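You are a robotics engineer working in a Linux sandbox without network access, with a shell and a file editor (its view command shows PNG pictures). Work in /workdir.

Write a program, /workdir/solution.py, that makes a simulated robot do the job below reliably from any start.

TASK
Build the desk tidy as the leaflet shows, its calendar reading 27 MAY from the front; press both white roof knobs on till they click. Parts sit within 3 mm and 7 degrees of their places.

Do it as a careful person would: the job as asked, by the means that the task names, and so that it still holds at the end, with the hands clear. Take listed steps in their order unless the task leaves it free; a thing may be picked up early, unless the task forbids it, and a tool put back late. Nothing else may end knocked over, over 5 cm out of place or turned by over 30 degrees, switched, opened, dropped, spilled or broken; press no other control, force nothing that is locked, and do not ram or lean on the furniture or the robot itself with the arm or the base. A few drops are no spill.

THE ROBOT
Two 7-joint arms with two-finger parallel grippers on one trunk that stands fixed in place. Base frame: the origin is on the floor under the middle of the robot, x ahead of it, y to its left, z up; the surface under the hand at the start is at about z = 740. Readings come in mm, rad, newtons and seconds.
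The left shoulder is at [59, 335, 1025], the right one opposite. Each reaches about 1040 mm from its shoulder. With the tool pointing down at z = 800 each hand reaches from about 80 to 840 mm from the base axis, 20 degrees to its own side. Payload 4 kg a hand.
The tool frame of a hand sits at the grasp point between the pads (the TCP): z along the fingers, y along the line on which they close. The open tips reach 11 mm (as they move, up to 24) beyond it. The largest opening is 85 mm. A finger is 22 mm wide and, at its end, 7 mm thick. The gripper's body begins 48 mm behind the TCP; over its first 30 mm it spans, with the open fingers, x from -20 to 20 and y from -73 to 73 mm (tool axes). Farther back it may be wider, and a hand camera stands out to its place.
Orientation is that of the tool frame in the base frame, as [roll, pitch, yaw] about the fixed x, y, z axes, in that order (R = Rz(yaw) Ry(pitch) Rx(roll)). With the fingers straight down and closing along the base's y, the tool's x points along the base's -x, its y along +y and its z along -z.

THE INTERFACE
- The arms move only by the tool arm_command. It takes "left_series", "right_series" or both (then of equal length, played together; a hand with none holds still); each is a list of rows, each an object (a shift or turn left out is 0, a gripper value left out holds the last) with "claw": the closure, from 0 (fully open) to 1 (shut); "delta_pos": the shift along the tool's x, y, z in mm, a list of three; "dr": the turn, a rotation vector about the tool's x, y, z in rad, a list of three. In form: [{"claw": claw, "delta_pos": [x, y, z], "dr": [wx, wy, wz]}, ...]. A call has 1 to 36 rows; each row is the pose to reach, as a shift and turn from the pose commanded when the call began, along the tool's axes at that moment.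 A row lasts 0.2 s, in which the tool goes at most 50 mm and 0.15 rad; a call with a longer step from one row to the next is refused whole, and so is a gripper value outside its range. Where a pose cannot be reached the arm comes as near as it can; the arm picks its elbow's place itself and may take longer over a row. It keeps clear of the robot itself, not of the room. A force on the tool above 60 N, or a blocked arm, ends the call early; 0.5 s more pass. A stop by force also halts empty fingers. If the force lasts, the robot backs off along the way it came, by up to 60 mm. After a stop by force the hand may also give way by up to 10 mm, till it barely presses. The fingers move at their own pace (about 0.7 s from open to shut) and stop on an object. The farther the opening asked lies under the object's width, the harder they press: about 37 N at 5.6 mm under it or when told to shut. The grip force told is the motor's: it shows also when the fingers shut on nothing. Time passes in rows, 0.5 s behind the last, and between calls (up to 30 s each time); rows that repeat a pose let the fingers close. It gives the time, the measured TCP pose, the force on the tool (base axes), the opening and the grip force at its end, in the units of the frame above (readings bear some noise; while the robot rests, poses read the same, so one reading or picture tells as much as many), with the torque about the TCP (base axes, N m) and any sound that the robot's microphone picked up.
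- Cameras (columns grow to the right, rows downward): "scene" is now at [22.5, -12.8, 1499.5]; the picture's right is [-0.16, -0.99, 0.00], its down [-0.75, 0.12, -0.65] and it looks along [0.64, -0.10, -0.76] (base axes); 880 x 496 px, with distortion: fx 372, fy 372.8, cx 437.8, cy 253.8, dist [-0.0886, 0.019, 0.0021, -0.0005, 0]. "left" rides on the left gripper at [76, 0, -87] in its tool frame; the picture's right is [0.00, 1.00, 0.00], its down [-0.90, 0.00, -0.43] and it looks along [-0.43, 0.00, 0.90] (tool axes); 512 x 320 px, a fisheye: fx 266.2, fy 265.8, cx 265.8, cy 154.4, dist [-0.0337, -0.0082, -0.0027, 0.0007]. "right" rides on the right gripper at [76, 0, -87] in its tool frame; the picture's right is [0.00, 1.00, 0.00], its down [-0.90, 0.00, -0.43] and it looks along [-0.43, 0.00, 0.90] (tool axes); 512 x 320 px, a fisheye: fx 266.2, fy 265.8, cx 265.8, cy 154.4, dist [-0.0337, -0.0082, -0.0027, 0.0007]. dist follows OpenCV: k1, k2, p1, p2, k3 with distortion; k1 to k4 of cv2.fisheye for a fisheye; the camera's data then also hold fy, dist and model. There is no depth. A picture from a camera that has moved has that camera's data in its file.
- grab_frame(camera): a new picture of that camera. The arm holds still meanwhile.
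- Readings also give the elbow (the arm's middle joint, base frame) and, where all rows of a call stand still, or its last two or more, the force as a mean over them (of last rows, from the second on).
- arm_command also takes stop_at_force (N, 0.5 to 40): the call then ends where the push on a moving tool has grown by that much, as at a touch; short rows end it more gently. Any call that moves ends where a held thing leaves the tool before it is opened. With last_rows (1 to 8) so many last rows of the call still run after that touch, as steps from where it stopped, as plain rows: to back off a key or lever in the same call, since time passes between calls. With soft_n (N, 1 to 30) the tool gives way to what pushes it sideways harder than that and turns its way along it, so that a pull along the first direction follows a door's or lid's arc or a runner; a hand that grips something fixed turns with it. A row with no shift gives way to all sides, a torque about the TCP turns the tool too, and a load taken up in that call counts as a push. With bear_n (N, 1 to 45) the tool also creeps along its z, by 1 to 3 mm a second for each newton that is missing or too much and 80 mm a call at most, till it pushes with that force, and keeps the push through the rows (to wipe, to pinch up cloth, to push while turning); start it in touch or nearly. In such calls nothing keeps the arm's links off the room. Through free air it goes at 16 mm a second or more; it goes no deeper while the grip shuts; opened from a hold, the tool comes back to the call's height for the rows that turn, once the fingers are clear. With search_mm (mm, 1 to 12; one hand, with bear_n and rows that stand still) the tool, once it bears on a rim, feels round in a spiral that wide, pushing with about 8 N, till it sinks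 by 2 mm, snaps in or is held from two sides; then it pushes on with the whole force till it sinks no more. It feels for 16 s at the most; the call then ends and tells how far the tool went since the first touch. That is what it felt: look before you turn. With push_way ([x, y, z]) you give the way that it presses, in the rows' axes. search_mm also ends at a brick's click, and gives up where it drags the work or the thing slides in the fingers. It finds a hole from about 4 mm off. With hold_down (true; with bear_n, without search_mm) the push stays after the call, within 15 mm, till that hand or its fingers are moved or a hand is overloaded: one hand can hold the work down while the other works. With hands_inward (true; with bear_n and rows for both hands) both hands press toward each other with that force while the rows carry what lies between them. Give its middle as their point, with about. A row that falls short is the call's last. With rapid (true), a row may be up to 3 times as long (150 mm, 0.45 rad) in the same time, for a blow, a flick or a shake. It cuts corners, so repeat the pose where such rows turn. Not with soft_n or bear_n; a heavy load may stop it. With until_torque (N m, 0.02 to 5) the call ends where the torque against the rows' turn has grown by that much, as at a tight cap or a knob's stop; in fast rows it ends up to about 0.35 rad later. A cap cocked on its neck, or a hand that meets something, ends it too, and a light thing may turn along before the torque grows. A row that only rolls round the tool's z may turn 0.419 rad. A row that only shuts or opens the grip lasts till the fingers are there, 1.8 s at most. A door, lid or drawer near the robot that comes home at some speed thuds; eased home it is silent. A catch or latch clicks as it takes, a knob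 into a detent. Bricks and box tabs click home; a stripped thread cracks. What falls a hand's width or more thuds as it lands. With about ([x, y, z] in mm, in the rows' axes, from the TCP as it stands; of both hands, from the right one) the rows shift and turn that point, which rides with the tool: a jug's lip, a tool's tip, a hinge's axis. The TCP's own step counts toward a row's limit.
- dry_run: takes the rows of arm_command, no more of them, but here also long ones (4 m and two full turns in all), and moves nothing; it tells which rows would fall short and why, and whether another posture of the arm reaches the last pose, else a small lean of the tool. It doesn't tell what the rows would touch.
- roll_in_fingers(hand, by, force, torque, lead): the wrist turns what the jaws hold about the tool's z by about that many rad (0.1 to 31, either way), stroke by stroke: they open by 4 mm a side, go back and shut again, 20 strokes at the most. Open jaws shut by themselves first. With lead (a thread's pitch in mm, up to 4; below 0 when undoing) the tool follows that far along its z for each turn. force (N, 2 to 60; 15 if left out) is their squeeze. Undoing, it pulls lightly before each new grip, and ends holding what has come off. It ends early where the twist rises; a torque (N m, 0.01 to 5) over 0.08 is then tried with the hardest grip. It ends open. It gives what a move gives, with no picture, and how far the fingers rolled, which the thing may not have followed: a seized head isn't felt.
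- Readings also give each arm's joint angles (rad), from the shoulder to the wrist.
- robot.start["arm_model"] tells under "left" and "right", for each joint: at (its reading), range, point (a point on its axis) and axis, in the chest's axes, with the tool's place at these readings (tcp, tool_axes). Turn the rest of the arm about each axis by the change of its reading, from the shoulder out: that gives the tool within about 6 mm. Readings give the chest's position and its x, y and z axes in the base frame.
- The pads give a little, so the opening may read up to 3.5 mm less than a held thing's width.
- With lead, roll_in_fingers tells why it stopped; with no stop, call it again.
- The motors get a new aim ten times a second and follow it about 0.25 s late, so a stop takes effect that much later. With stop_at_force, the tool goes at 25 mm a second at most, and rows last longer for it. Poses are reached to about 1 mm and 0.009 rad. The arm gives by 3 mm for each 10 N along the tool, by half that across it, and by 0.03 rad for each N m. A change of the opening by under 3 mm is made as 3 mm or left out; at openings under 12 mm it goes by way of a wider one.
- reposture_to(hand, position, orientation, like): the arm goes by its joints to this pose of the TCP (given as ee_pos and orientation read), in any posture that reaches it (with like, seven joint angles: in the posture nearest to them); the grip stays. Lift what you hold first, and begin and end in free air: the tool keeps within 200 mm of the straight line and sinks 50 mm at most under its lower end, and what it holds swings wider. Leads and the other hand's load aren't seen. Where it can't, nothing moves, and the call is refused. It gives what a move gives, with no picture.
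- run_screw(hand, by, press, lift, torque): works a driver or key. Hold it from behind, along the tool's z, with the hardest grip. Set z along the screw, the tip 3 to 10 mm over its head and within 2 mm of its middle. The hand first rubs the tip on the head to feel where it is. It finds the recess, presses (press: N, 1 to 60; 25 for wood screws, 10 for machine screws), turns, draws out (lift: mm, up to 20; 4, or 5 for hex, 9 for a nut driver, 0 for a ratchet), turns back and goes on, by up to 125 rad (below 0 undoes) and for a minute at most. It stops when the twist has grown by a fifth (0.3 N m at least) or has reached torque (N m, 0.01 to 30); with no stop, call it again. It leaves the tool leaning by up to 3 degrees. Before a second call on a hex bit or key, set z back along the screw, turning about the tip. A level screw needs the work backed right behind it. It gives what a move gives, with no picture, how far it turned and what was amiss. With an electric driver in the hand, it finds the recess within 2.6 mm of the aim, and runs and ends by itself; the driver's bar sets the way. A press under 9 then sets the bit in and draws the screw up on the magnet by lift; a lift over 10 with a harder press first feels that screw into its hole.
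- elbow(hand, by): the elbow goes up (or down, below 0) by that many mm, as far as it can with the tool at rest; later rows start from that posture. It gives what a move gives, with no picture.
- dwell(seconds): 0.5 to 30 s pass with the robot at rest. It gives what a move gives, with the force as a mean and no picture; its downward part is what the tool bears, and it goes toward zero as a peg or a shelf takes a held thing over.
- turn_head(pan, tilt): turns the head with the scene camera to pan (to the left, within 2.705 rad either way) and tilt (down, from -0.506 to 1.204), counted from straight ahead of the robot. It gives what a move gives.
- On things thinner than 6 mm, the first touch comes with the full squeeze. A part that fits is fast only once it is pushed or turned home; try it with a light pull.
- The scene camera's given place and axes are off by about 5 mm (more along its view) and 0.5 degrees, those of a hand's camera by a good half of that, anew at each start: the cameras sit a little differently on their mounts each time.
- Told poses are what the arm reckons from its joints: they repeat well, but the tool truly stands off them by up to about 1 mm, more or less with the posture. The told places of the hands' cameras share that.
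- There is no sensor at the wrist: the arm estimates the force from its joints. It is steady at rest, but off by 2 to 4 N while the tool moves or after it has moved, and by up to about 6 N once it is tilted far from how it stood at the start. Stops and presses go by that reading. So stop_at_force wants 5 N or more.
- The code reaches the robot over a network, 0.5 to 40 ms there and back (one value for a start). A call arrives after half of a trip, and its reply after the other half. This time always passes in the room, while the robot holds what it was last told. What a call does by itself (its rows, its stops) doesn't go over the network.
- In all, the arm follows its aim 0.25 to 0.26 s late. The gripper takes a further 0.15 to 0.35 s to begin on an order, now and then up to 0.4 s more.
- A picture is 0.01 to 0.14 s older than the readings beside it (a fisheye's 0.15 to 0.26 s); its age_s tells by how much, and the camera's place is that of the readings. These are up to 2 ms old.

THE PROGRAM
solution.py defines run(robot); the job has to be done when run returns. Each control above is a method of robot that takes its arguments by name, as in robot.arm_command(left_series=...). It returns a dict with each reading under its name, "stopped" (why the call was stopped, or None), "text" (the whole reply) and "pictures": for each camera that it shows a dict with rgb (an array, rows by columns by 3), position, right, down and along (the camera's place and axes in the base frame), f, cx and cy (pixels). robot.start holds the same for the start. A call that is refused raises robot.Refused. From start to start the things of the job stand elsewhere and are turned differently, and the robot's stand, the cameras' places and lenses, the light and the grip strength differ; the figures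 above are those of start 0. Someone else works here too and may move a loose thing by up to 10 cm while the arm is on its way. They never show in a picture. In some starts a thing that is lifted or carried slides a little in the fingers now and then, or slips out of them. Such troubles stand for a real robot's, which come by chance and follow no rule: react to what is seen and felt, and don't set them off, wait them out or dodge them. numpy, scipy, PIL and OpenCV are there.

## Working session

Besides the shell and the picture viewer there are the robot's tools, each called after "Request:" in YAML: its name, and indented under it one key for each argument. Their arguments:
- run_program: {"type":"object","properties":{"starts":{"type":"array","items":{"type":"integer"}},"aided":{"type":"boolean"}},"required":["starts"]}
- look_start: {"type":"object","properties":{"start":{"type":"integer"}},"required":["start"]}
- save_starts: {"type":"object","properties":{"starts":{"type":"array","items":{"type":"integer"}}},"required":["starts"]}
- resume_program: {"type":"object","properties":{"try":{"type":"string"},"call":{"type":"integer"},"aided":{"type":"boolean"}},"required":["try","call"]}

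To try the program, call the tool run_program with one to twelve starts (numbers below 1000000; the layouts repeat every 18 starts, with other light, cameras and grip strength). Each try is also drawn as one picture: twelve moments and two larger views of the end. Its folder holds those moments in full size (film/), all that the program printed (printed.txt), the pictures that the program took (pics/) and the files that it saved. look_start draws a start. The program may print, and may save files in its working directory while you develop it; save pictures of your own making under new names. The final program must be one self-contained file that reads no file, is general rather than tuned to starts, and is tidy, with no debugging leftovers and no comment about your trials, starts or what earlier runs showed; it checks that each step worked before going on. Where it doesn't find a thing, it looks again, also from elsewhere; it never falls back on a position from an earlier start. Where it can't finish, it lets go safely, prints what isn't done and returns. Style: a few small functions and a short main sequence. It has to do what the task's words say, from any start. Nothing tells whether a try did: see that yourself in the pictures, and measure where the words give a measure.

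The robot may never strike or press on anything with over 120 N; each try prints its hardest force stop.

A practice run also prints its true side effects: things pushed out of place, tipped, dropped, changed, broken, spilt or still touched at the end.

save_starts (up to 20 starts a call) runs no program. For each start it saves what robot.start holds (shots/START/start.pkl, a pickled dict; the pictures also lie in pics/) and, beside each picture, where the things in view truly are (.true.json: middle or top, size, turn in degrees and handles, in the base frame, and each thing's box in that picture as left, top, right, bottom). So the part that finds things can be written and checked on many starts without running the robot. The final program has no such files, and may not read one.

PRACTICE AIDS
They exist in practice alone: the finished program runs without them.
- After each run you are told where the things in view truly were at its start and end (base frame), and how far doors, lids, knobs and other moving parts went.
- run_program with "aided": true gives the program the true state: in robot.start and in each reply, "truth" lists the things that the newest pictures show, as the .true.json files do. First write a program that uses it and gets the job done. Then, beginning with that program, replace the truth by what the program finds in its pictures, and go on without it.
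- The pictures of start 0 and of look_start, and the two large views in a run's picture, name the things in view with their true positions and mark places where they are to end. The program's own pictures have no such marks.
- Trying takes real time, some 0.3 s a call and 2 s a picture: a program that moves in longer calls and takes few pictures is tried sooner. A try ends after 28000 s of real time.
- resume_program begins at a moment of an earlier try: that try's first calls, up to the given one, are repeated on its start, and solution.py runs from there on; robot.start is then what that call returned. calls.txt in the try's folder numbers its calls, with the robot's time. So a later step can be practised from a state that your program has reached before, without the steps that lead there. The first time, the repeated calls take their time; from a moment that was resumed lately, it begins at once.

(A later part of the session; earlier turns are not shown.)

```bash
cd /workdir/dev && cat src/50_find.py
```

```text
# ---------------------------------------------------------------- finding things

def spot(desk, view, bodies, rest, headings, count=3, span=16, outline=None):
    """Likely poses for a body and its children anywhere on the table, as (score, pose), best first."""
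    outline, known, found = outline or bodies[0].shape, desk.things(*bodies), []
    covered = np.maximum(view.cover([body for body in known if body is not desk.mat], 4),
                         view.cover(known, 15, ["paper"]))
    like = np.max([view.likeness(c) for c in set(outline.colours) - {None}], axis=0) * (1 - covered)
    rest = pose(-put(rest, outline.middle) * [1, 1, 0]) @ rest
    for _, place in blobs(view, like, outline, raised(rest, TABLE_TOP + 3), desk.table)[:count]:
        starts = [pose([*place[:2], desk.floor(place)], Z * a * DEG) @ rest for a in headings]
        score, T = search(view, bodies, starts, span, known)[0]
        if not any(body.is_near(put(T, bodies[0].shape.middle), 4) for body in known if body is not desk.mat):
            found.append((score, T))
    return sorted(found, key=lambda f: -f[0])


def polish(desk, view, bodies, T):
    """Sets a body that stands level to the pose near T that suits one view best."""
    root, others = bodies[0], desk.things(*bodies)
    root.T = search(view, bodies, [turned(T, a * DEG) for a in (-4, -2, 0, 2, 4)], 12, others)[0][1]
    pivot = Body(None, pose(root.T[:3, 3]))
    models = [Body(body.shape, inv(pivot.T) @ body.T, pivot) for body in bodies]
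    fit([view], models, {pivot: [5, 5, 0.1, 1e-4, 1e-4, 0.05]}, others, (3, 2, 1.5))
    root.T = models[0].T


def overview(desk, pan=-0.05):
    """A picture of the whole table from the head, with the arms out of the way."""
    for arm in desk.arms:
        desk.park(arm)
    desk.robot.turn_head(pan=pan, tilt=0.9)
    picture = desk.robot.grab_frame(camera="scene")["pictures"]["scene"]
    desk.head_turn = picture_pose(picture)[:3, :3]
    return View(picture, picture_pose(picture), desk.head, [arm.bodies(arm.T)[0] for arm in desk.arms])


def find_leaflet(desk, view):
    """Finds the leaflet that leans at the back, in a copy of the view that is rid of the fine print."""
    plain, leaflet, results = copy.copy(view), desk.leaflet, []
    plain.rgb = cv2.morphologyEx(view.rgb, cv2.MORPH_CLOSE, np.ones((13, 13)))
    plain.logs, plain.maps, others = np.log(plain.rgb + 4), {}, desk.things(leaflet)
    for x, y in itertools.product((160, 200), (-30, 50, 130)):
        starts = [desk.table.T @ pose([x, y, 0], Z * a * DEG) @ spin(Y, 29.5 * DEG) for a in range(-9, 10, 3)]
        leaflet.T = search(plain, [leaflet], starts, 40, others)[0][1]
        edges = fit([plain], [leaflet], {leaflet: [8, 8, 0.1, 0.003, 0.01, 0.05]}, others, (6, 4, 2, 1.5))
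        results.append((share(edges), leaflet.T))
    T = max(results, key=lambda r: r[0])[1]
    ray = T[:3, 3] - view.eye
    leaflet.T = pose(ray * (TABLE_TOP - T[2, 3]) / ray[2]) @ T


def spot_anew(desk, view, *groups):
    """Finds groups of bodies, each (bodies, height, headings, outline), at different places; tells whether all show."""
    found = [spot(desk, view, bodies, pose(Z * height), headings, 2 * len(groups), 30, outline)
             for bodies, height, headings, outline in groups]
    choices = [choice for choice in itertools.product(*found) if all(score > 0.03 for score, _ in choice)
               and all(apart(A, B)[0] > 70 for (_, A), (_, B) in itertools.combinations(choice, 2))]
    for (bodies, *_), (_, T) in zip(groups, max(choices, key=lambda choice: sum(s for s, _ in choice), default=())):
        polish(desk, view, bodies, T)
    return bool(choices)


def find_furniture(desk, view):
    """Finds the table, the mat, the rack, the base, the back wall and the leaflet; tells whether all were seen."""
    table, rack, wall = desk.table, desk.rack, desk.parts["back wall"]
    table.T = search(view, [table], [pose([x, y, TABLE_TOP]) for x in (570, 650, 730) for y in (-80, 0, 80)], 44)[0][1]
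    fit([view], [table], {table: [20, 20, 0.1, 1e-4, 1e-4, 0.01], desk.head: [4, 4, 6, 0.008, 0.008, 0.008]})
    racked = [Body(desk.parts[name].shape, T, rack) for name, T in RACKED.items()]
    load = Shape([(-120, 110, -92, 38, 0, 70, colour) for colour in ("teal", "purple", "yellow", "pink")])
    if not (spot_anew(desk, view, ([desk.mat], 0, range(-12, 13, 3), None))
            and spot_anew(desk, view, ([rack, *racked], 12, range(-135, -44, 5), load))):
        return False
    for name, body in zip(RACKED, racked):
        desk.parts[name].T = desk.parts[name].home = body.T
    if not spot_anew(desk, view, ([wall, Body(STAND, np.eye(4), wall)], 12, range(-130, -50, 4), None),
                     ([desk.base], 13, range(0, 180, 4), None)):
        return False
    desk.stand.T = wall.home = wall.T
    find_leaflet(desk, view)
    return True


def headings_for(shape):
    return [0] if shape is KNOB else range(0, 90 if np.ptp(shape.size) == 0 else 360, 10)


def survey(desk):
    """Finds everything roughly with the head's camera."""
    for pan in (-0.05, 0.15, -0.25):
        view = overview(desk, pan)
        if find_furniture(desk, view):
            return find_loose(desk, view)
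    raise Trouble("the kit is not in sight")


def find_loose(desk, view):
    """Finds the parts that lie about, plain colours before those that could be mistaken."""
    loose = [part for part in desk.parts.values() if part.home is None and not part.placed]
    for part in loose:
        part.local = None
    for part in sorted(loose, key=lambda p: (p.shape.colours[-1] not in ("pink", "green", "blue"), -p.shape.size[:2].prod())):
        found = spot(desk, view, [part], part.shape.rests[0], headings_for(part.shape), 4)
        if found and found[0][0] > 0.02:
            polish(desk, view, [part], found[0][1])


Fitted = namedtuple("Fitted", "edges least count hue T")


def refine(views, shape, T, pivot, leeway, others=()):
    """Fits a shape to the views from pose T, moving it about a pivot; gives its mean and least share of edges."""
    pivot = Body(None, pivot)
    model = Body(shape, inv(pivot.T) @ T, pivot)
    leeway = leeway[:3] + [1e-4] * 3 if shape is KNOB else leeway
    fit(views, [model], {pivot: leeway}, others, (6, 5, 4, 3, 2, 2, 1.5, 1.5))
    points = [fit([view], [model], {pivot: STILL}, others, (1.5,)) for view in views]
    shares, count = [share(p) for p in points], sum(len(p[0]) for p in points)
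    return Fitted(np.mean(shares), min(shares), count, hue_share(views, model, others), model.T)


def bedded(desk, shape, T):
    """The pose nearest to T in which a shape lies flat on the table or the mat."""
    rest, middle = max(shape.rests, key=lambda R: R[2, :3] @ T[2, :3]), put(T, shape.middle)
    M = T @ inv(rest)
    flat = spin(Z, np.arctan2(M[1, 0] - M[0, 1], M[0, 0] + M[1, 1])) @ rest
    return pose([*(middle - put(flat, shape.middle))[:2], desk.floor(middle)]) @ flat


def settle(desk, views, part, guesses):
    """Fits a part to the views from each guess, resting firmly if it may; keeps the best pose if it is a good one."""
    def fits(T):
        racked, found = part.is_racked(T), []
        firm, lean = (raised(T, part.home[2, 3] - T[2, 3]), 0.04) if racked else (bedded(desk, shape, T), 0.001)
        for U, leeway, bonus in (T, [5, 5, 5, 0.04, 0.04, 0.1], 0), (firm, [5, 5, 0.1, lean, lean, 0.1], 0.08 + 0.1 * (shape is KNOB)):
            if misfit(U, T) < 20:
                result = refine(views, shape, U, pose(put(U, shape.middle)), leeway, desk.things(part))
                sound = put(result.T, shape.hull)[:, 2].min() > TABLE_TOP - 2.5
                found.append((sound * (result.edges + bonus) * result.count ** 0.4 * (result.hue + 0.6), result))
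        return found

    shape, by_merit = part.shape, lambda pair: pair[0]
    if shape is KNOB:
        views, guesses = [view.shadowless() for view in views], [pose(T[:3, 3], Z * heading(T)) for T in guesses]
    best = max((pair for T in guesses for pair in fits(T)), key=by_merit)
    if 0.35 * (shape is not KNOB) < best[1].edges < 0.8:
        best = max([best, *(pair for kick in np.r_[AXES, -AXES] for pair in fits(best[1].T @ pose(4 * kick)))], key=by_merit)
    if best[1].edges > 0.35 and not part.is_racked(best[1].T):
        best = max([best, *(pair for S in shape.flips[0] for pair in fits(best[1].T @ S))], key=by_merit)
    merit, (edges, least, _, hue, T) = best
    NOTE("settle", part.name, edges, least, hue, put(T, shape.middle), T[2, :3])
    if not merit or least < 0.25 or edges + np.clip(2 * hue, 0.35 * (shape in (DRAWER, SHELF, ROOF)), 0.5) < 1.05:
        return False
    twins = [T, *(T @ S for S in shape.flips[1] if not part.prints)]
    part.parent, part.local = None, max(twins, key=lambda U: U[2, 2] > -0.1)
    return True


def read_prints(desk, views, part):
    """Turns a bar's or a cube's pose to the one that its printed faces show, if they are clear; tells if they are."""
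    ways = CUBE_WAYS if np.ptp(part.shape.size) == 0 else BAR_WAYS
    scores = [legibility(views, Body(part.shape, part.T @ S), part.prints, desk.things(part)) for S in ways]
    second, best = np.sort(scores)[-2:]
    NOTE("prints", part.name, best, second, np.argmax(scores))
    if best < max(second + 0.25, 0.3):
        return False
    part.T = part.T @ ways[np.argmax(scores)]
    return True


def recognise(desk, views, part):
    """Measures a part that is in the views near where it is believed to be."""
    wobble = [0] if part.shape is KNOB else range(-6, 7, 3) if part.racked else range(-18, 19, 6)
    flips = [S for S in part.shape.flips[0] if S[2, 2] > 0 and not part.racked]
    starts = [turned(part.T @ S, a * DEG, part.shape.middle) for S in [np.eye(4), *flips] for a in wobble]
    newest = [view.shadowless() if part.shape is KNOB else view for view in views[:2]]
    return settle(desk, views, part, [search(view, [part], starts, 24, desk.things(part))[0][1] for view in newest])


def handiest(desk, point):
    """The arm to look at a point with."""
    return min(desk.arms, key=lambda arm: np.linalg.norm((point - arm.shoulder)[:2]) + 80 * (arm.aim is arm.rest))


def looks_at(desk, arm, body, distance, variety=1.0):
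    """Takes the hand to one viewpoint of a body after another, passing over those that it cannot get to."""
    for T in itertools.islice(desk.viewpoints(arm, body, distance, variety), 7):
        try:
            desk.travel(arm, T, OPEN)
            yield T
        except Mishap as why:
            NOTE("viewpoint", why)


def views_of(desk, body, distance, count):
    """Pictures of a body, or of a point, from well different sides."""
    body = body if isinstance(body, Body) else Body(KNOB, pose(body))
    arm = handiest(desk, body.middle)
    for _ in itertools.islice(looks_at(desk, arm, body, distance, 1.5), count):
        yield desk.look(arm)


def lookouts(desk, near):
    """Ever wider views of the table: about a point, from the head, then all over with the hands."""
    if near is not None:
        yield from views_of(desk, np.r_[near[:2], TABLE_TOP + 30], 290, 2)
    yield overview(desk)
    for y, x in itertools.product((-450, -230, 0, 230, 450), (-280, -70, 140)):
        yield from views_of(desk, put(desk.table.T, [x, y, 30]), 300, 1)


def sightings(desk, part, views):
    """Places where something like a missing part shows: the plain ones as they are seen, the faint ones last."""
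    def likelihood(place):
        return 1 if part.lost_at is None else 1 + np.exp(-((place - part.lost_at)[:2] ** 2).sum() / 130 ** 2)

    shape, faint, tried = part.shape, [], []
    for view in itertools.chain(views, lookouts(desk, part.lost_at), [None]):
        peaks = sorted(faint, key=lambda peak: -peak[0])[:12]
        if view:
            like = np.max([view.unexplained(c, desk.things(part)) for c in set(shape.faces[1])], axis=0)
            peaks = blobs(view, like, shape, raised(shape.rests[0], TABLE_TOP + 3), desk.table)
            peaks = sorted(((score * likelihood(place), place) for score, place in peaks), key=lambda peak: -peak[0])[:3]
            NOTE("blobs", *[(s, int(p[0]), int(p[1])) for s, p in peaks])
            faint, peaks = faint + peaks, [peak for peak in peaks if peak[0] > 0.3]
        for _, place in peaks:
            if sum(np.linalg.norm(place - other) < 30 for other in tried) < 1 + (view is None):
                tried.append(place)
                yield place


def rummage(desk, part, views):
    """Looks for a part that is not where it was, and measures it however it lies; gives the views of it."""
    part.parent, part.local = None, None
    for place in sightings(desk, part, views):
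        views = []
        for view in views_of(desk, place + 15 * Z, 170 + min(part.shape.size.max(), 140) / 1.5, 4):
            views.append(view)
            guesses = locate(views, part.shape, place, desk.table, desk.things(part))
            if not guesses:
                break
            if len(views) > 2 and settle(desk, views, part, guesses):
                return views
    raise Trouble(f"the {part.name} is not to be found")


def find(desk, part):
    """Measures where and how a part lies, looking further afield if need be; gives the views of it."""
    views, seen = [], False
    if part.local is not None:
        arm, part.lost_at = handiest(desk, part.middle), part.middle
        for _ in itertools.islice(looks_at(desk, arm, part, 160 + part.shape.size.max() / 2), 2):
            views = desk.stereo(arm) + views
            seen = recognise(desk, views, part)
            if seen or hue_share(views, part, desk.things(part)) < 0.1:
                break
    views = views if seen else rummage(desk, part, views[:1])
    more = views_of(desk, part, 170, 4)
    while part.prints and not read_prints(desk, views, part):
        views = [next(more, None), *views]
        if not views[0]:
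            raise Mishap("its faces cannot be read")
    return views


def measure_tidy(desk, views, camera=None):
    """Fits the base and the parts in it to the views; gives the share of their edges that agree."""
    tidy = desk.tidy()
    for part in tidy[1:]:
        part.local = part.seat
    free = {desk.base: [4, 4, 0.5, 0.002, 0.002, 0.04], **({camera: MOUNT} if camera else {})}
    others = desk.things(*tidy)
    fit(views, tidy, free, others, (10, 8, 6, 5, 4, 3) if camera else (5, 4, 3))
    edges = fit(views, tidy, {**free, **{part: [0.15] * 3 + [0.003] * 3 for part in tidy[1:]}}, others, (2, 1.5, 1.5))
    NOTE("tidy", share(edges), np.round([share([e]) for e in edges], 1), desk.base.T[:3, 3], heading(desk.base.T) / DEG)
    return share(edges)


def find_tidy(desk, views, camera=None):
    """Like measure_tidy, after a search round the believed pose; the bare base may also lie the other way round."""
    tidy, results = desk.tidy(), []
    T, mount = desk.base.T, views[0].camera.local
    for flip in (0, 180) if len(tidy) == 1 else (0,):
        views[0].camera.local = mount
        starts = [turned(T, (flip + a) * DEG) for a in range(-6, 7, 2)]
        desk.base.T = search(views[0], tidy, starts, 24, desk.things(*tidy))[0][1]
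        results.append((measure_tidy(desk, views, camera), desk.base.T, views[0].camera.local))
    edges, desk.base.T, views[0].camera.local = max(results, key=lambda r: r[0])
    return edges > 0.5


def calibrate(desk, arm):
    """Measures the base, and how a hand's camera sits on its mount, from several views."""
    for _ in range(3):
        views, places = [], itertools.islice(desk.viewpoints(arm, desk.base, 240, 4), 5)
        for T in sorted(places, key=lambda T: arm.posture(T)[6]):
            desk.travel(arm, T, OPEN)
            views.append(desk.look(arm))
        if len(views) > 2 and find_tidy(desk, views, arm.camera):
            return NOTE("mount", arm.name, len(views), twist(arm.camera.T) / [1, 1, 1, DEG, DEG, DEG])
        arm.camera.local = np.eye(4)
        spot_tidy(desk)
    raise Trouble("the base is not to be found")


def correct_survey(desk, shift):
    """Shifts all that only the head's camera has seen by the error that it made on the base."""
    if np.linalg.norm(shift) < 25:
        desk.head.local = desk.head.local @ pose(shift @ desk.head_turn)
        for body in [desk.table, *desk.things(desk.base)]:
            body.T = pose(shift) @ body.T


def check_tidy(desk, views):
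    """Measures the tidy in the views, or else finds out where it has gone."""
    before = desk.base.T
    if measure_tidy(desk, views) < 0.5 and not find_tidy(desk, views):
        desk.base.T = before
        spot_tidy(desk)
        raise Mishap("the tidy is no longer where it was")


def spot_tidy(desk):
    """Finds the tidy anew, roughly, with the head's camera."""
    view, tidy = overview(desk), desk.tidy()
    starts = [pose([x, y, 0]) @ turned(desk.base.T, a * DEG)
              for x in (-70, 0, 70) for y in (-70, 0, 70) for a in range(-40, 41, 8)]
    polish(desk, view, tidy, search(view, tidy, starts, 36, desk.things(*tidy))[0][1])
```

```bash
cd /workdir/dev && cat src/60_plan.py
```

```text
# ---------------------------------------------------------------- planning

# The part is taken at one pose and left at another: in its place (final), with the other hand (then), or on the table.
Step = namedtuple("Step", "arm grip opening take leave final then")


def let_go_width(span):
    return min(max(span + 7, 12), OPEN)


def free_spots(desk, part):
    """A roomy spot on the table in front of each arm."""
    spots = np.mgrid[300:760:12, -500:500:12, TABLE_TOP:TABLE_TOP + 1].reshape(3, -1).T
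    spare = np.minimum(desk.free_space(part)(spots) - np.linalg.norm(part.shape.size) / 2, 55)
    return [spots[np.argmax(6 * spare - np.linalg.norm(spots[:, :2] - [480, y], axis=1))] for y in (-230, 230)]


def leeways(part):
    """Poses that the closing fingers may bring a part into, each with its angle to them and a fee.

    At the edge of the reach a loose part may be turned a little, and the back wall leant in its stand.
    """
    if part.racked or part.shape is ROOF:
        leans = (0, 3, -3, 6, -6) if part.shape is BACK_WALL else (0,)
        return [(part.T @ spin(X, a * DEG), a, a * a / 5) for a in leans]
    return [(turned(part.T, a * DEG, part.shape.middle), a, abs(a) / 3) for a in (0, 15, -15, 30, -30)]


class Planner:
    """Ways to bring a part to its place.

    Its poses are where it lies, where it goes, and where it can be laid down; each option is an arm with a grip.
    The costs of taking and leaving it at each pose with each option are tabled, and struck out as they prove unfit.
    """

    def __init__(self, desk, part):
        self.desk, self.part, self.checked = desk, part, {}
        starts, slack, fees = zip(*leeways(part))
        goals, self.spots = [desk.goal(part) @ S for S in part.same], free_spots(desk, part)
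        stages = [pose(at, Z * a * DEG) @ rest for at in self.spots for a in range(0, 360, 45) for rest in part.shape.rests]
        self.poses, self.options = np.array([*starts, *goals, *stages]), list(itertools.product(desk.arms, part.grips))
        kinds = np.repeat([0, 1, 2], [len(starts), len(goals), len(stages)])
        self.is_start, self.is_goal, self.slack = kinds == 0, kinds == 1, np.r_[slack, np.zeros(len(kinds) - len(slack))]

        tools = self.poses[:, None] @ np.array([grip.T for grip in part.grips])
        slant = np.arccos(np.clip(-tools[..., 2, 2], -1, 1))
        upright = slant < 1.15
        costs = np.full((len(kinds), 2, len(part.grips)), np.inf)
        for i, arm in enumerate(desk.arms):
            T, start = tools[upright], self.is_start[np.nonzero(upright)[0]]
            costs[:, i][upright] = (arm.strain(T) + arm.strain(raised(T, max(desk.lift(part), 70))) + 2 * slant[upright] ** 2
                                    + start * (0.3 * arm.detour(T) + 2 * (arm.aim is arm.rest)))
        costs = costs.reshape(len(kinds), -1) + [grip.cost for _, grip in self.options]
        costs[self.is_start] += np.c_[list(fees)] + [2 * part.tried[option] + part.tried[arm] / 2
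                                                     for option, (arm, _) in enumerate(self.options)]
        lowest = np.stack([(self.poses[:, 2, :3] @ put(grip.T, gripper(round(grip.width)).hull).T).min(1)
                           for grip in part.grips] * 2, 1) + self.poses[:, 2, 3:] - TABLE_TOP
        self.drop = np.maximum(1.5 - lowest, 0) * ~self.is_goal[:, None]
        is_hold = np.tile(np.arange(len(part.grips)) < len(part.holds), 2)
        self.take = np.where(~self.is_goal[:, None] & (self.drop < 1.2), costs, np.inf)
        self.leave = np.where(np.where(self.is_goal[:, None], is_hold, ~self.is_start[:, None] & (self.drop < 8)),
                              costs + self.drop / 2, np.inf)

    def opening(self, node, grip):
        angle = abs(self.slack[node]) * DEG
        return min(grip.width / np.cos(angle) + 22 * np.tan(angle) + 16, OPEN)

    def fits(self, grip, T, width):
        """Whether the hand, with the grip's pose T on the part, comes in along its fingers without touching the part."""
        hands = [Body(gripper(round(w)), T @ pose(-Z * back)) for w, back in ((grip.width + 1, 0), (width, 0), (width, 20))]
        return Body(self.part.shape, np.eye(4)).clearance(hands, 2) > -0.3

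    def can_turn(self, node, grip):
        """Whether the closing fingers would swing the part round, and neither jam on it nor pass over it."""
        corners, reach = self.part.shape.corners, tip_reach(self.opening(node, grip) - 16)
        tips = put(self.poses[node] @ grip.T, [[-11, 0, reach], [11, 0, reach]])
        deep = tips[:, 2].max() < put(self.poses[node], corners)[:, 2].max() - 3.5
        skew = grip.width * np.tan(abs(self.slack[node]) * DEG)
        return (deep or grip.width < 15) and skew < 0.4 * np.ptp(corners @ grip.T[:3, 0])

    def can_take(self, node, option):
        arm, grip = self.options[option]
        T, width = self.poses[node] @ grip.T, self.opening(node, grip)
        hands = [Body(gripper(round(width)), raised(T, rise)) for rise in (0, 12, 25, 50)]
        lying = Body(self.part.shape, self.part.T if self.is_start[node] else self.poses[node])
        return ((not self.slack[node] or self.can_turn(node, grip)) and self.fits(grip, grip.T, width)
                and lying.clearance(hands, 2) > 0.2 and self.desk.room(hands, self.part, enough=2) > 0.2
                and not self.desk.crowds(arm, T))

    def can_leave(self, node, option):
        (arm, grip), goal = self.options[option], self.desk.goal(self.part)
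        T = raised(self.poses[node] @ grip.T, self.drop[node, option])
        way = [goal @ W @ inv(goal) @ T for W in self.part.way] if self.is_goal[node] else [T]
        hands = [Body(gripper(round(grip.width)), T) for T in way] + [Body(gripper(round(let_go_width(grip.width))), way[-1])]
        return (arm.strain(np.array([*way, raised(way[-1], 120 * self.is_goal[node])])).max() < np.inf
                and self.desk.room(hands, self.part, enough=2) > 0.2 and not self.desk.crowds(arm, T))

    def holds_up(self, table, node, option):
        """Checks an entry of take or leave, and strikes it out if it is unfit."""
        key = table is self.take, node, option
        if key not in self.checked:
            self.checked[key] = (self.can_take if table is self.take else self.can_leave)(node, option)
            table[node, option] += 0 if self.checked[key] else np.inf
        return self.checked[key]

    def step(self, a, option, b):
        arm, grip = self.options[option]
        self.part.tried.update([option, arm])
        NOTE("plan", self.part.name, arm.name, "slack", self.slack[a], "w", grip.width, "final", self.is_goal[b],
             "tilts", np.degrees(np.arccos(-np.array([(self.poses[n] @ grip.T)[2, 2] for n in (a, b)]).clip(-1, 1))).round())
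        return Step(arm, grip, self.opening(a, grip), self.poses[a], raised(self.poses[b], self.drop[b, option]),
                    self.is_goal[b], None)

    def by_table(self, picks, unfinished=np.inf):
        """The first step of the best way with so many picks at most; at a cost, the way may end on the table."""
        for _ in range(3000):
            values = [np.where(self.is_goal, 0, unfinished)]
            for _ in range(picks):
                onward = (self.leave + values[-1][:, None]).min(0)
                best = (self.take + onward).min(1) + 12
                values.append(np.minimum(best, values[0]))
            node, steps = np.argmin(best[self.is_start]), []
            if best[node] == np.inf:
                return None
            for value in values[-2::-1]:
                option = np.argmin(self.take[node] + (self.leave + value[:, None]).min(0))
                steps.append((node, option, np.argmin(self.leave[:, option] + value)))
                node = steps[-1][2]
                if value[node] == values[0][node]:
                    break
            if all([self.holds_up(self.take, a, option) & self.holds_up(self.leave, b, option) for a, option, b in steps]):
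                return self.step(*steps[0])

    def can_pass(self, first, second):
        """Whether one hand can take the part from the other without their touching."""
        giving, taking = ([Body(gripper(round(min(grip.width + more, OPEN))), grip.T @ pose(-Z * back))
                           for more, back in ((0, 0), (16, 0), (16, 25))] for grip in (first, second))
        return (all(hand.clearance(taking[:2], 6) >= 6 for hand in giving) and giving[0].clearance(taking[2:], 6) >= 6
                and self.fits(second, second.T, min(second.width + 16, OPEN)))

    def by_hand(self):
        """The best way to take the part with one hand and pass it to the other, which sets it in."""
        turns = Rotation.from_euler("ZYZ", list(itertools.product(range(0, 360, 30), range(0, 181, 45), range(0, 360, 45))), True)
        airs = np.array([pose(at + 170 * Z, R) @ pose(-self.part.shape.middle) for at in self.spots for R in turns.as_matrix()])
        takes, leaves = self.take[self.is_start], np.where(self.is_goal[:, None], self.leave, np.inf)
        firsts, seconds = (np.flatnonzero(table.min(0) < np.inf) for table in (takes, leaves))
        strains = {o: arm.strain(airs @ grip.T) + arm.strain(airs @ grip.T @ pose(-Z * BACK_OFF)) + 3 * (airs @ grip.T)[:, 2, 2]
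                   for o, (arm, grip) in enumerate(self.options) if o in firsts or o in seconds}
        pairs = sorted((takes[:, o].min() + leaves[:, p].min() + (strains[o] + strains[p]).min(), o, p)
                       for o, p in itertools.product(firsts, seconds) if self.options[o][0] is not self.options[p][0]
                       and self.options[o][1].T[:3, 2] @ self.options[p][1].T[:3, 2] < 0.4)
        for cost, o, p in pairs:
            (giver, first), (taker, second) = self.options[o], self.options[p]
            a, b = takes[:, o].argmin(), leaves[:, p].argmin()
            if cost < np.inf and self.holds_up(self.take, a, o) and self.holds_up(self.leave, b, p) and self.can_pass(first, second):
                for i in np.argsort(strains[o] + strains[p])[:12]:
                    limbs = [arm.limbs(np.nan_to_num(arm.posture(airs[i] @ grip.T))) for arm, grip in (self.options[o], self.options[p])]
                    if (strains[o][i] + strains[p][i] < np.inf and self.desk.room([limbs[0][2], limbs[1][2]], self.part) > 20
                            and all(link.clearance(limbs[1 - k], 30) >= 30 for k in (0, 1) for link in limbs[k][:2])):
                        NOTE("handover", cost, airs[i][:3, 3], (airs[i] @ first.T)[:3, 2], (airs[i] @ second.T)[:3, 2])
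                        then = self.step(b, p, b)._replace(take=airs[i])
                        return self.step(a, o, a)._replace(leave=airs[i], then=then)


def plan(desk, part):
    """The first step of the handiest way to bring a part to its place, if there is one."""
    ways = Planner(desk, part)
    return ways.by_table(2) or ways.by_hand() or ways.by_table(4, 100)


def sweep_cost(desk, arm, tools, width, *without):
    """How awkward it is to come down to some tool poses, pass through them and rise; infinite if it cannot be done."""
    cost = arm.strain(tools).max() + arm.strain(raised(tools[[0, -1]], 45)).sum() + arm.detour(tools[0])
    smooth = cost < np.inf and np.abs(np.diff(arm.posture(tools), axis=0)).max() < 0.5
    return cost if smooth and desk.room([Body(gripper(width), T) for T in tools], *without, enough=3) > 2 else np.inf


def slides(desk, part):
    """Shifts that give a part room or bring it nearer, best first. What it rests on is not in their way."""
    def gap(shift, bodies):
        return Body(part.shape, pose(shift) @ part.T).clearance(bodies, 35)

    around = [*desk.things(part), desk.walls]
    fences = [body for body in around if gap(-4 * Z, [body]) > min(gap(4 * Z, [body]) - 3, 0)]
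    least, found = min(gap(2 * Z, fences) - 1, 3), []
    for angle, length in itertools.product(range(0, 360, 20), (30, 60, 90)):
        shift = put(spin(Z, angle * DEG), length * X)
        end = part.middle + shift
        if ((np.abs(put(inv(desk.table.T), end)) < TABLE.hi - 50)[:2].all()
                and all(gap(2 * Z + k * shift, fences) > least for k in np.linspace(0, 1, length // 7))):
            room = gap(2 * Z + shift, [body for body in around if body is not desk.mat])
            found.append((np.hypot(end[0] - 480, abs(end[1]) - 230) / 3 - room, shift))
    return [shift for _, shift in sorted(found, key=lambda f: f[0])]


def touches(desk, part, way, shift):
    """Ways to meet a part with the shut fingers from a direction and then shift it, each (arm, first tool pose)."""
    def is_clear(T):
        return part.clearance([Body(gripper(0), raised(T, rise)) for rise in (0, 15, 40)], 4) > 3

    random, tips = np.random.default_rng(part.tried["touch"]), gripper(0).hull
    tools = np.tile(pose([*part.middle[:2], put(part.T, part.shape.hull)[:, 2].min() + 4]), (400, 1, 1))
    tools[:, :3, :3] = Rotation.from_euler("ZYZ", random.uniform([0, 122, 0], [360, 180, 360], (400, 3)), True).as_matrix()
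    tools[:, :3, 3] -= np.einsum("nij,nj->ni", tools[:, :3, :3], tips[(tools[:, 2, :3] @ tips.T).argmin(1)])
    costs = np.array([arm.strain(pose(-40 * way) @ tools) + arm.strain(raised(tools, 45)) + 0.3 * arm.detour(tools)
                      + random.uniform(0, 3, 400) + 3 * tools[:, 2, 2] for arm in desk.arms])
    for i, k in zip(*np.unravel_index(np.argsort(costs, None)[:25], costs.shape)):
        T = next(filter(is_clear, (pose(-way * back) @ tools[k] for back in itertools.count(0, 3))))
        if sweep_cost(desk, desk.arms[i], np.array([raised(T, 30), T, *between(T, pose(shift) @ T, 6)]), 0, part) < np.inf:
            yield desk.arms[i], T


def drag_route(desk):
    """Poses that slide and turn the tidy, round the loose parts, till it faces the robot within easy reach."""
    cell, turn = 12, 10 * DEG
    here = np.r_[desk.base.T[:2, 3], heading(desk.base.T)]
    grid = here + np.moveaxis(np.mgrid[-26:27, -26:27, 0:36], 0, -1) * [cell, cell, turn]
    rim = np.array([x + 1j * y for x in np.linspace(-130, 130, 27) for y in np.linspace(-46, 46, 10)
                    if abs(x) == 130 or abs(y) == 46])
    rim = rim * np.exp(1j * grid[..., 2:]) + (grid @ [1, 1j, 0])[..., None]
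    gaps = desk.free_space(*desk.tidy())(np.stack([rim.real, rim.imag], -1)).min(-1)
    toll = 0.2 + 300 * np.exp(-gaps / 5)
    off = np.hypot(grid[..., 0] - 480, grid[..., 1] - 10) / cell
    askew = np.abs(np.angle(np.exp(1j * (grid[..., 2] + np.pi / 2)))) / turn
    value = ending = 0.5 * off ** 2 + 6 * askew ** 2 + 6 * toll
    moves = np.moveaxis(np.mgrid[-1:2, -1:2, -1:2], 0, -1)
    lengths = np.linalg.norm(moves * [1, 1, 1.5], axis=-1)
    for _ in range(120):
        value = np.minimum(value, toll + ndimage.grey_erosion(value, structure=-lengths, mode="wrap"))
        value[[0, -1]], value[:, [0, -1]] = 1e9, 1e9
    path, moves, lengths = [np.array([26, 26, 0])], moves.reshape(-1, 3), np.where(lengths, lengths, np.inf).ravel()
    while value[tuple(path[-1] % value.shape)] < ending[tuple(path[-1] % value.shape)] and len(path) < 120:
        path.append(path[-1] + moves[np.argmin(value[tuple(((path[-1] + moves) % value.shape).T)] + lengths)])
    NOTE("drag", len(path), "gaps", [int(gaps[tuple(p % value.shape)]) for p in path[::3]], grid[tuple(path[-1] % value.shape)] / [1, 1, DEG])
    path = ndimage.uniform_filter1d(np.array([path[0], *path, path[-1]], float) - path[0], 3, 0, mode="nearest")
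    return [pose([x, y, desk.base.T[2, 3]], Z * a) for x, y, a in here + path * [cell, cell, turn]]
```

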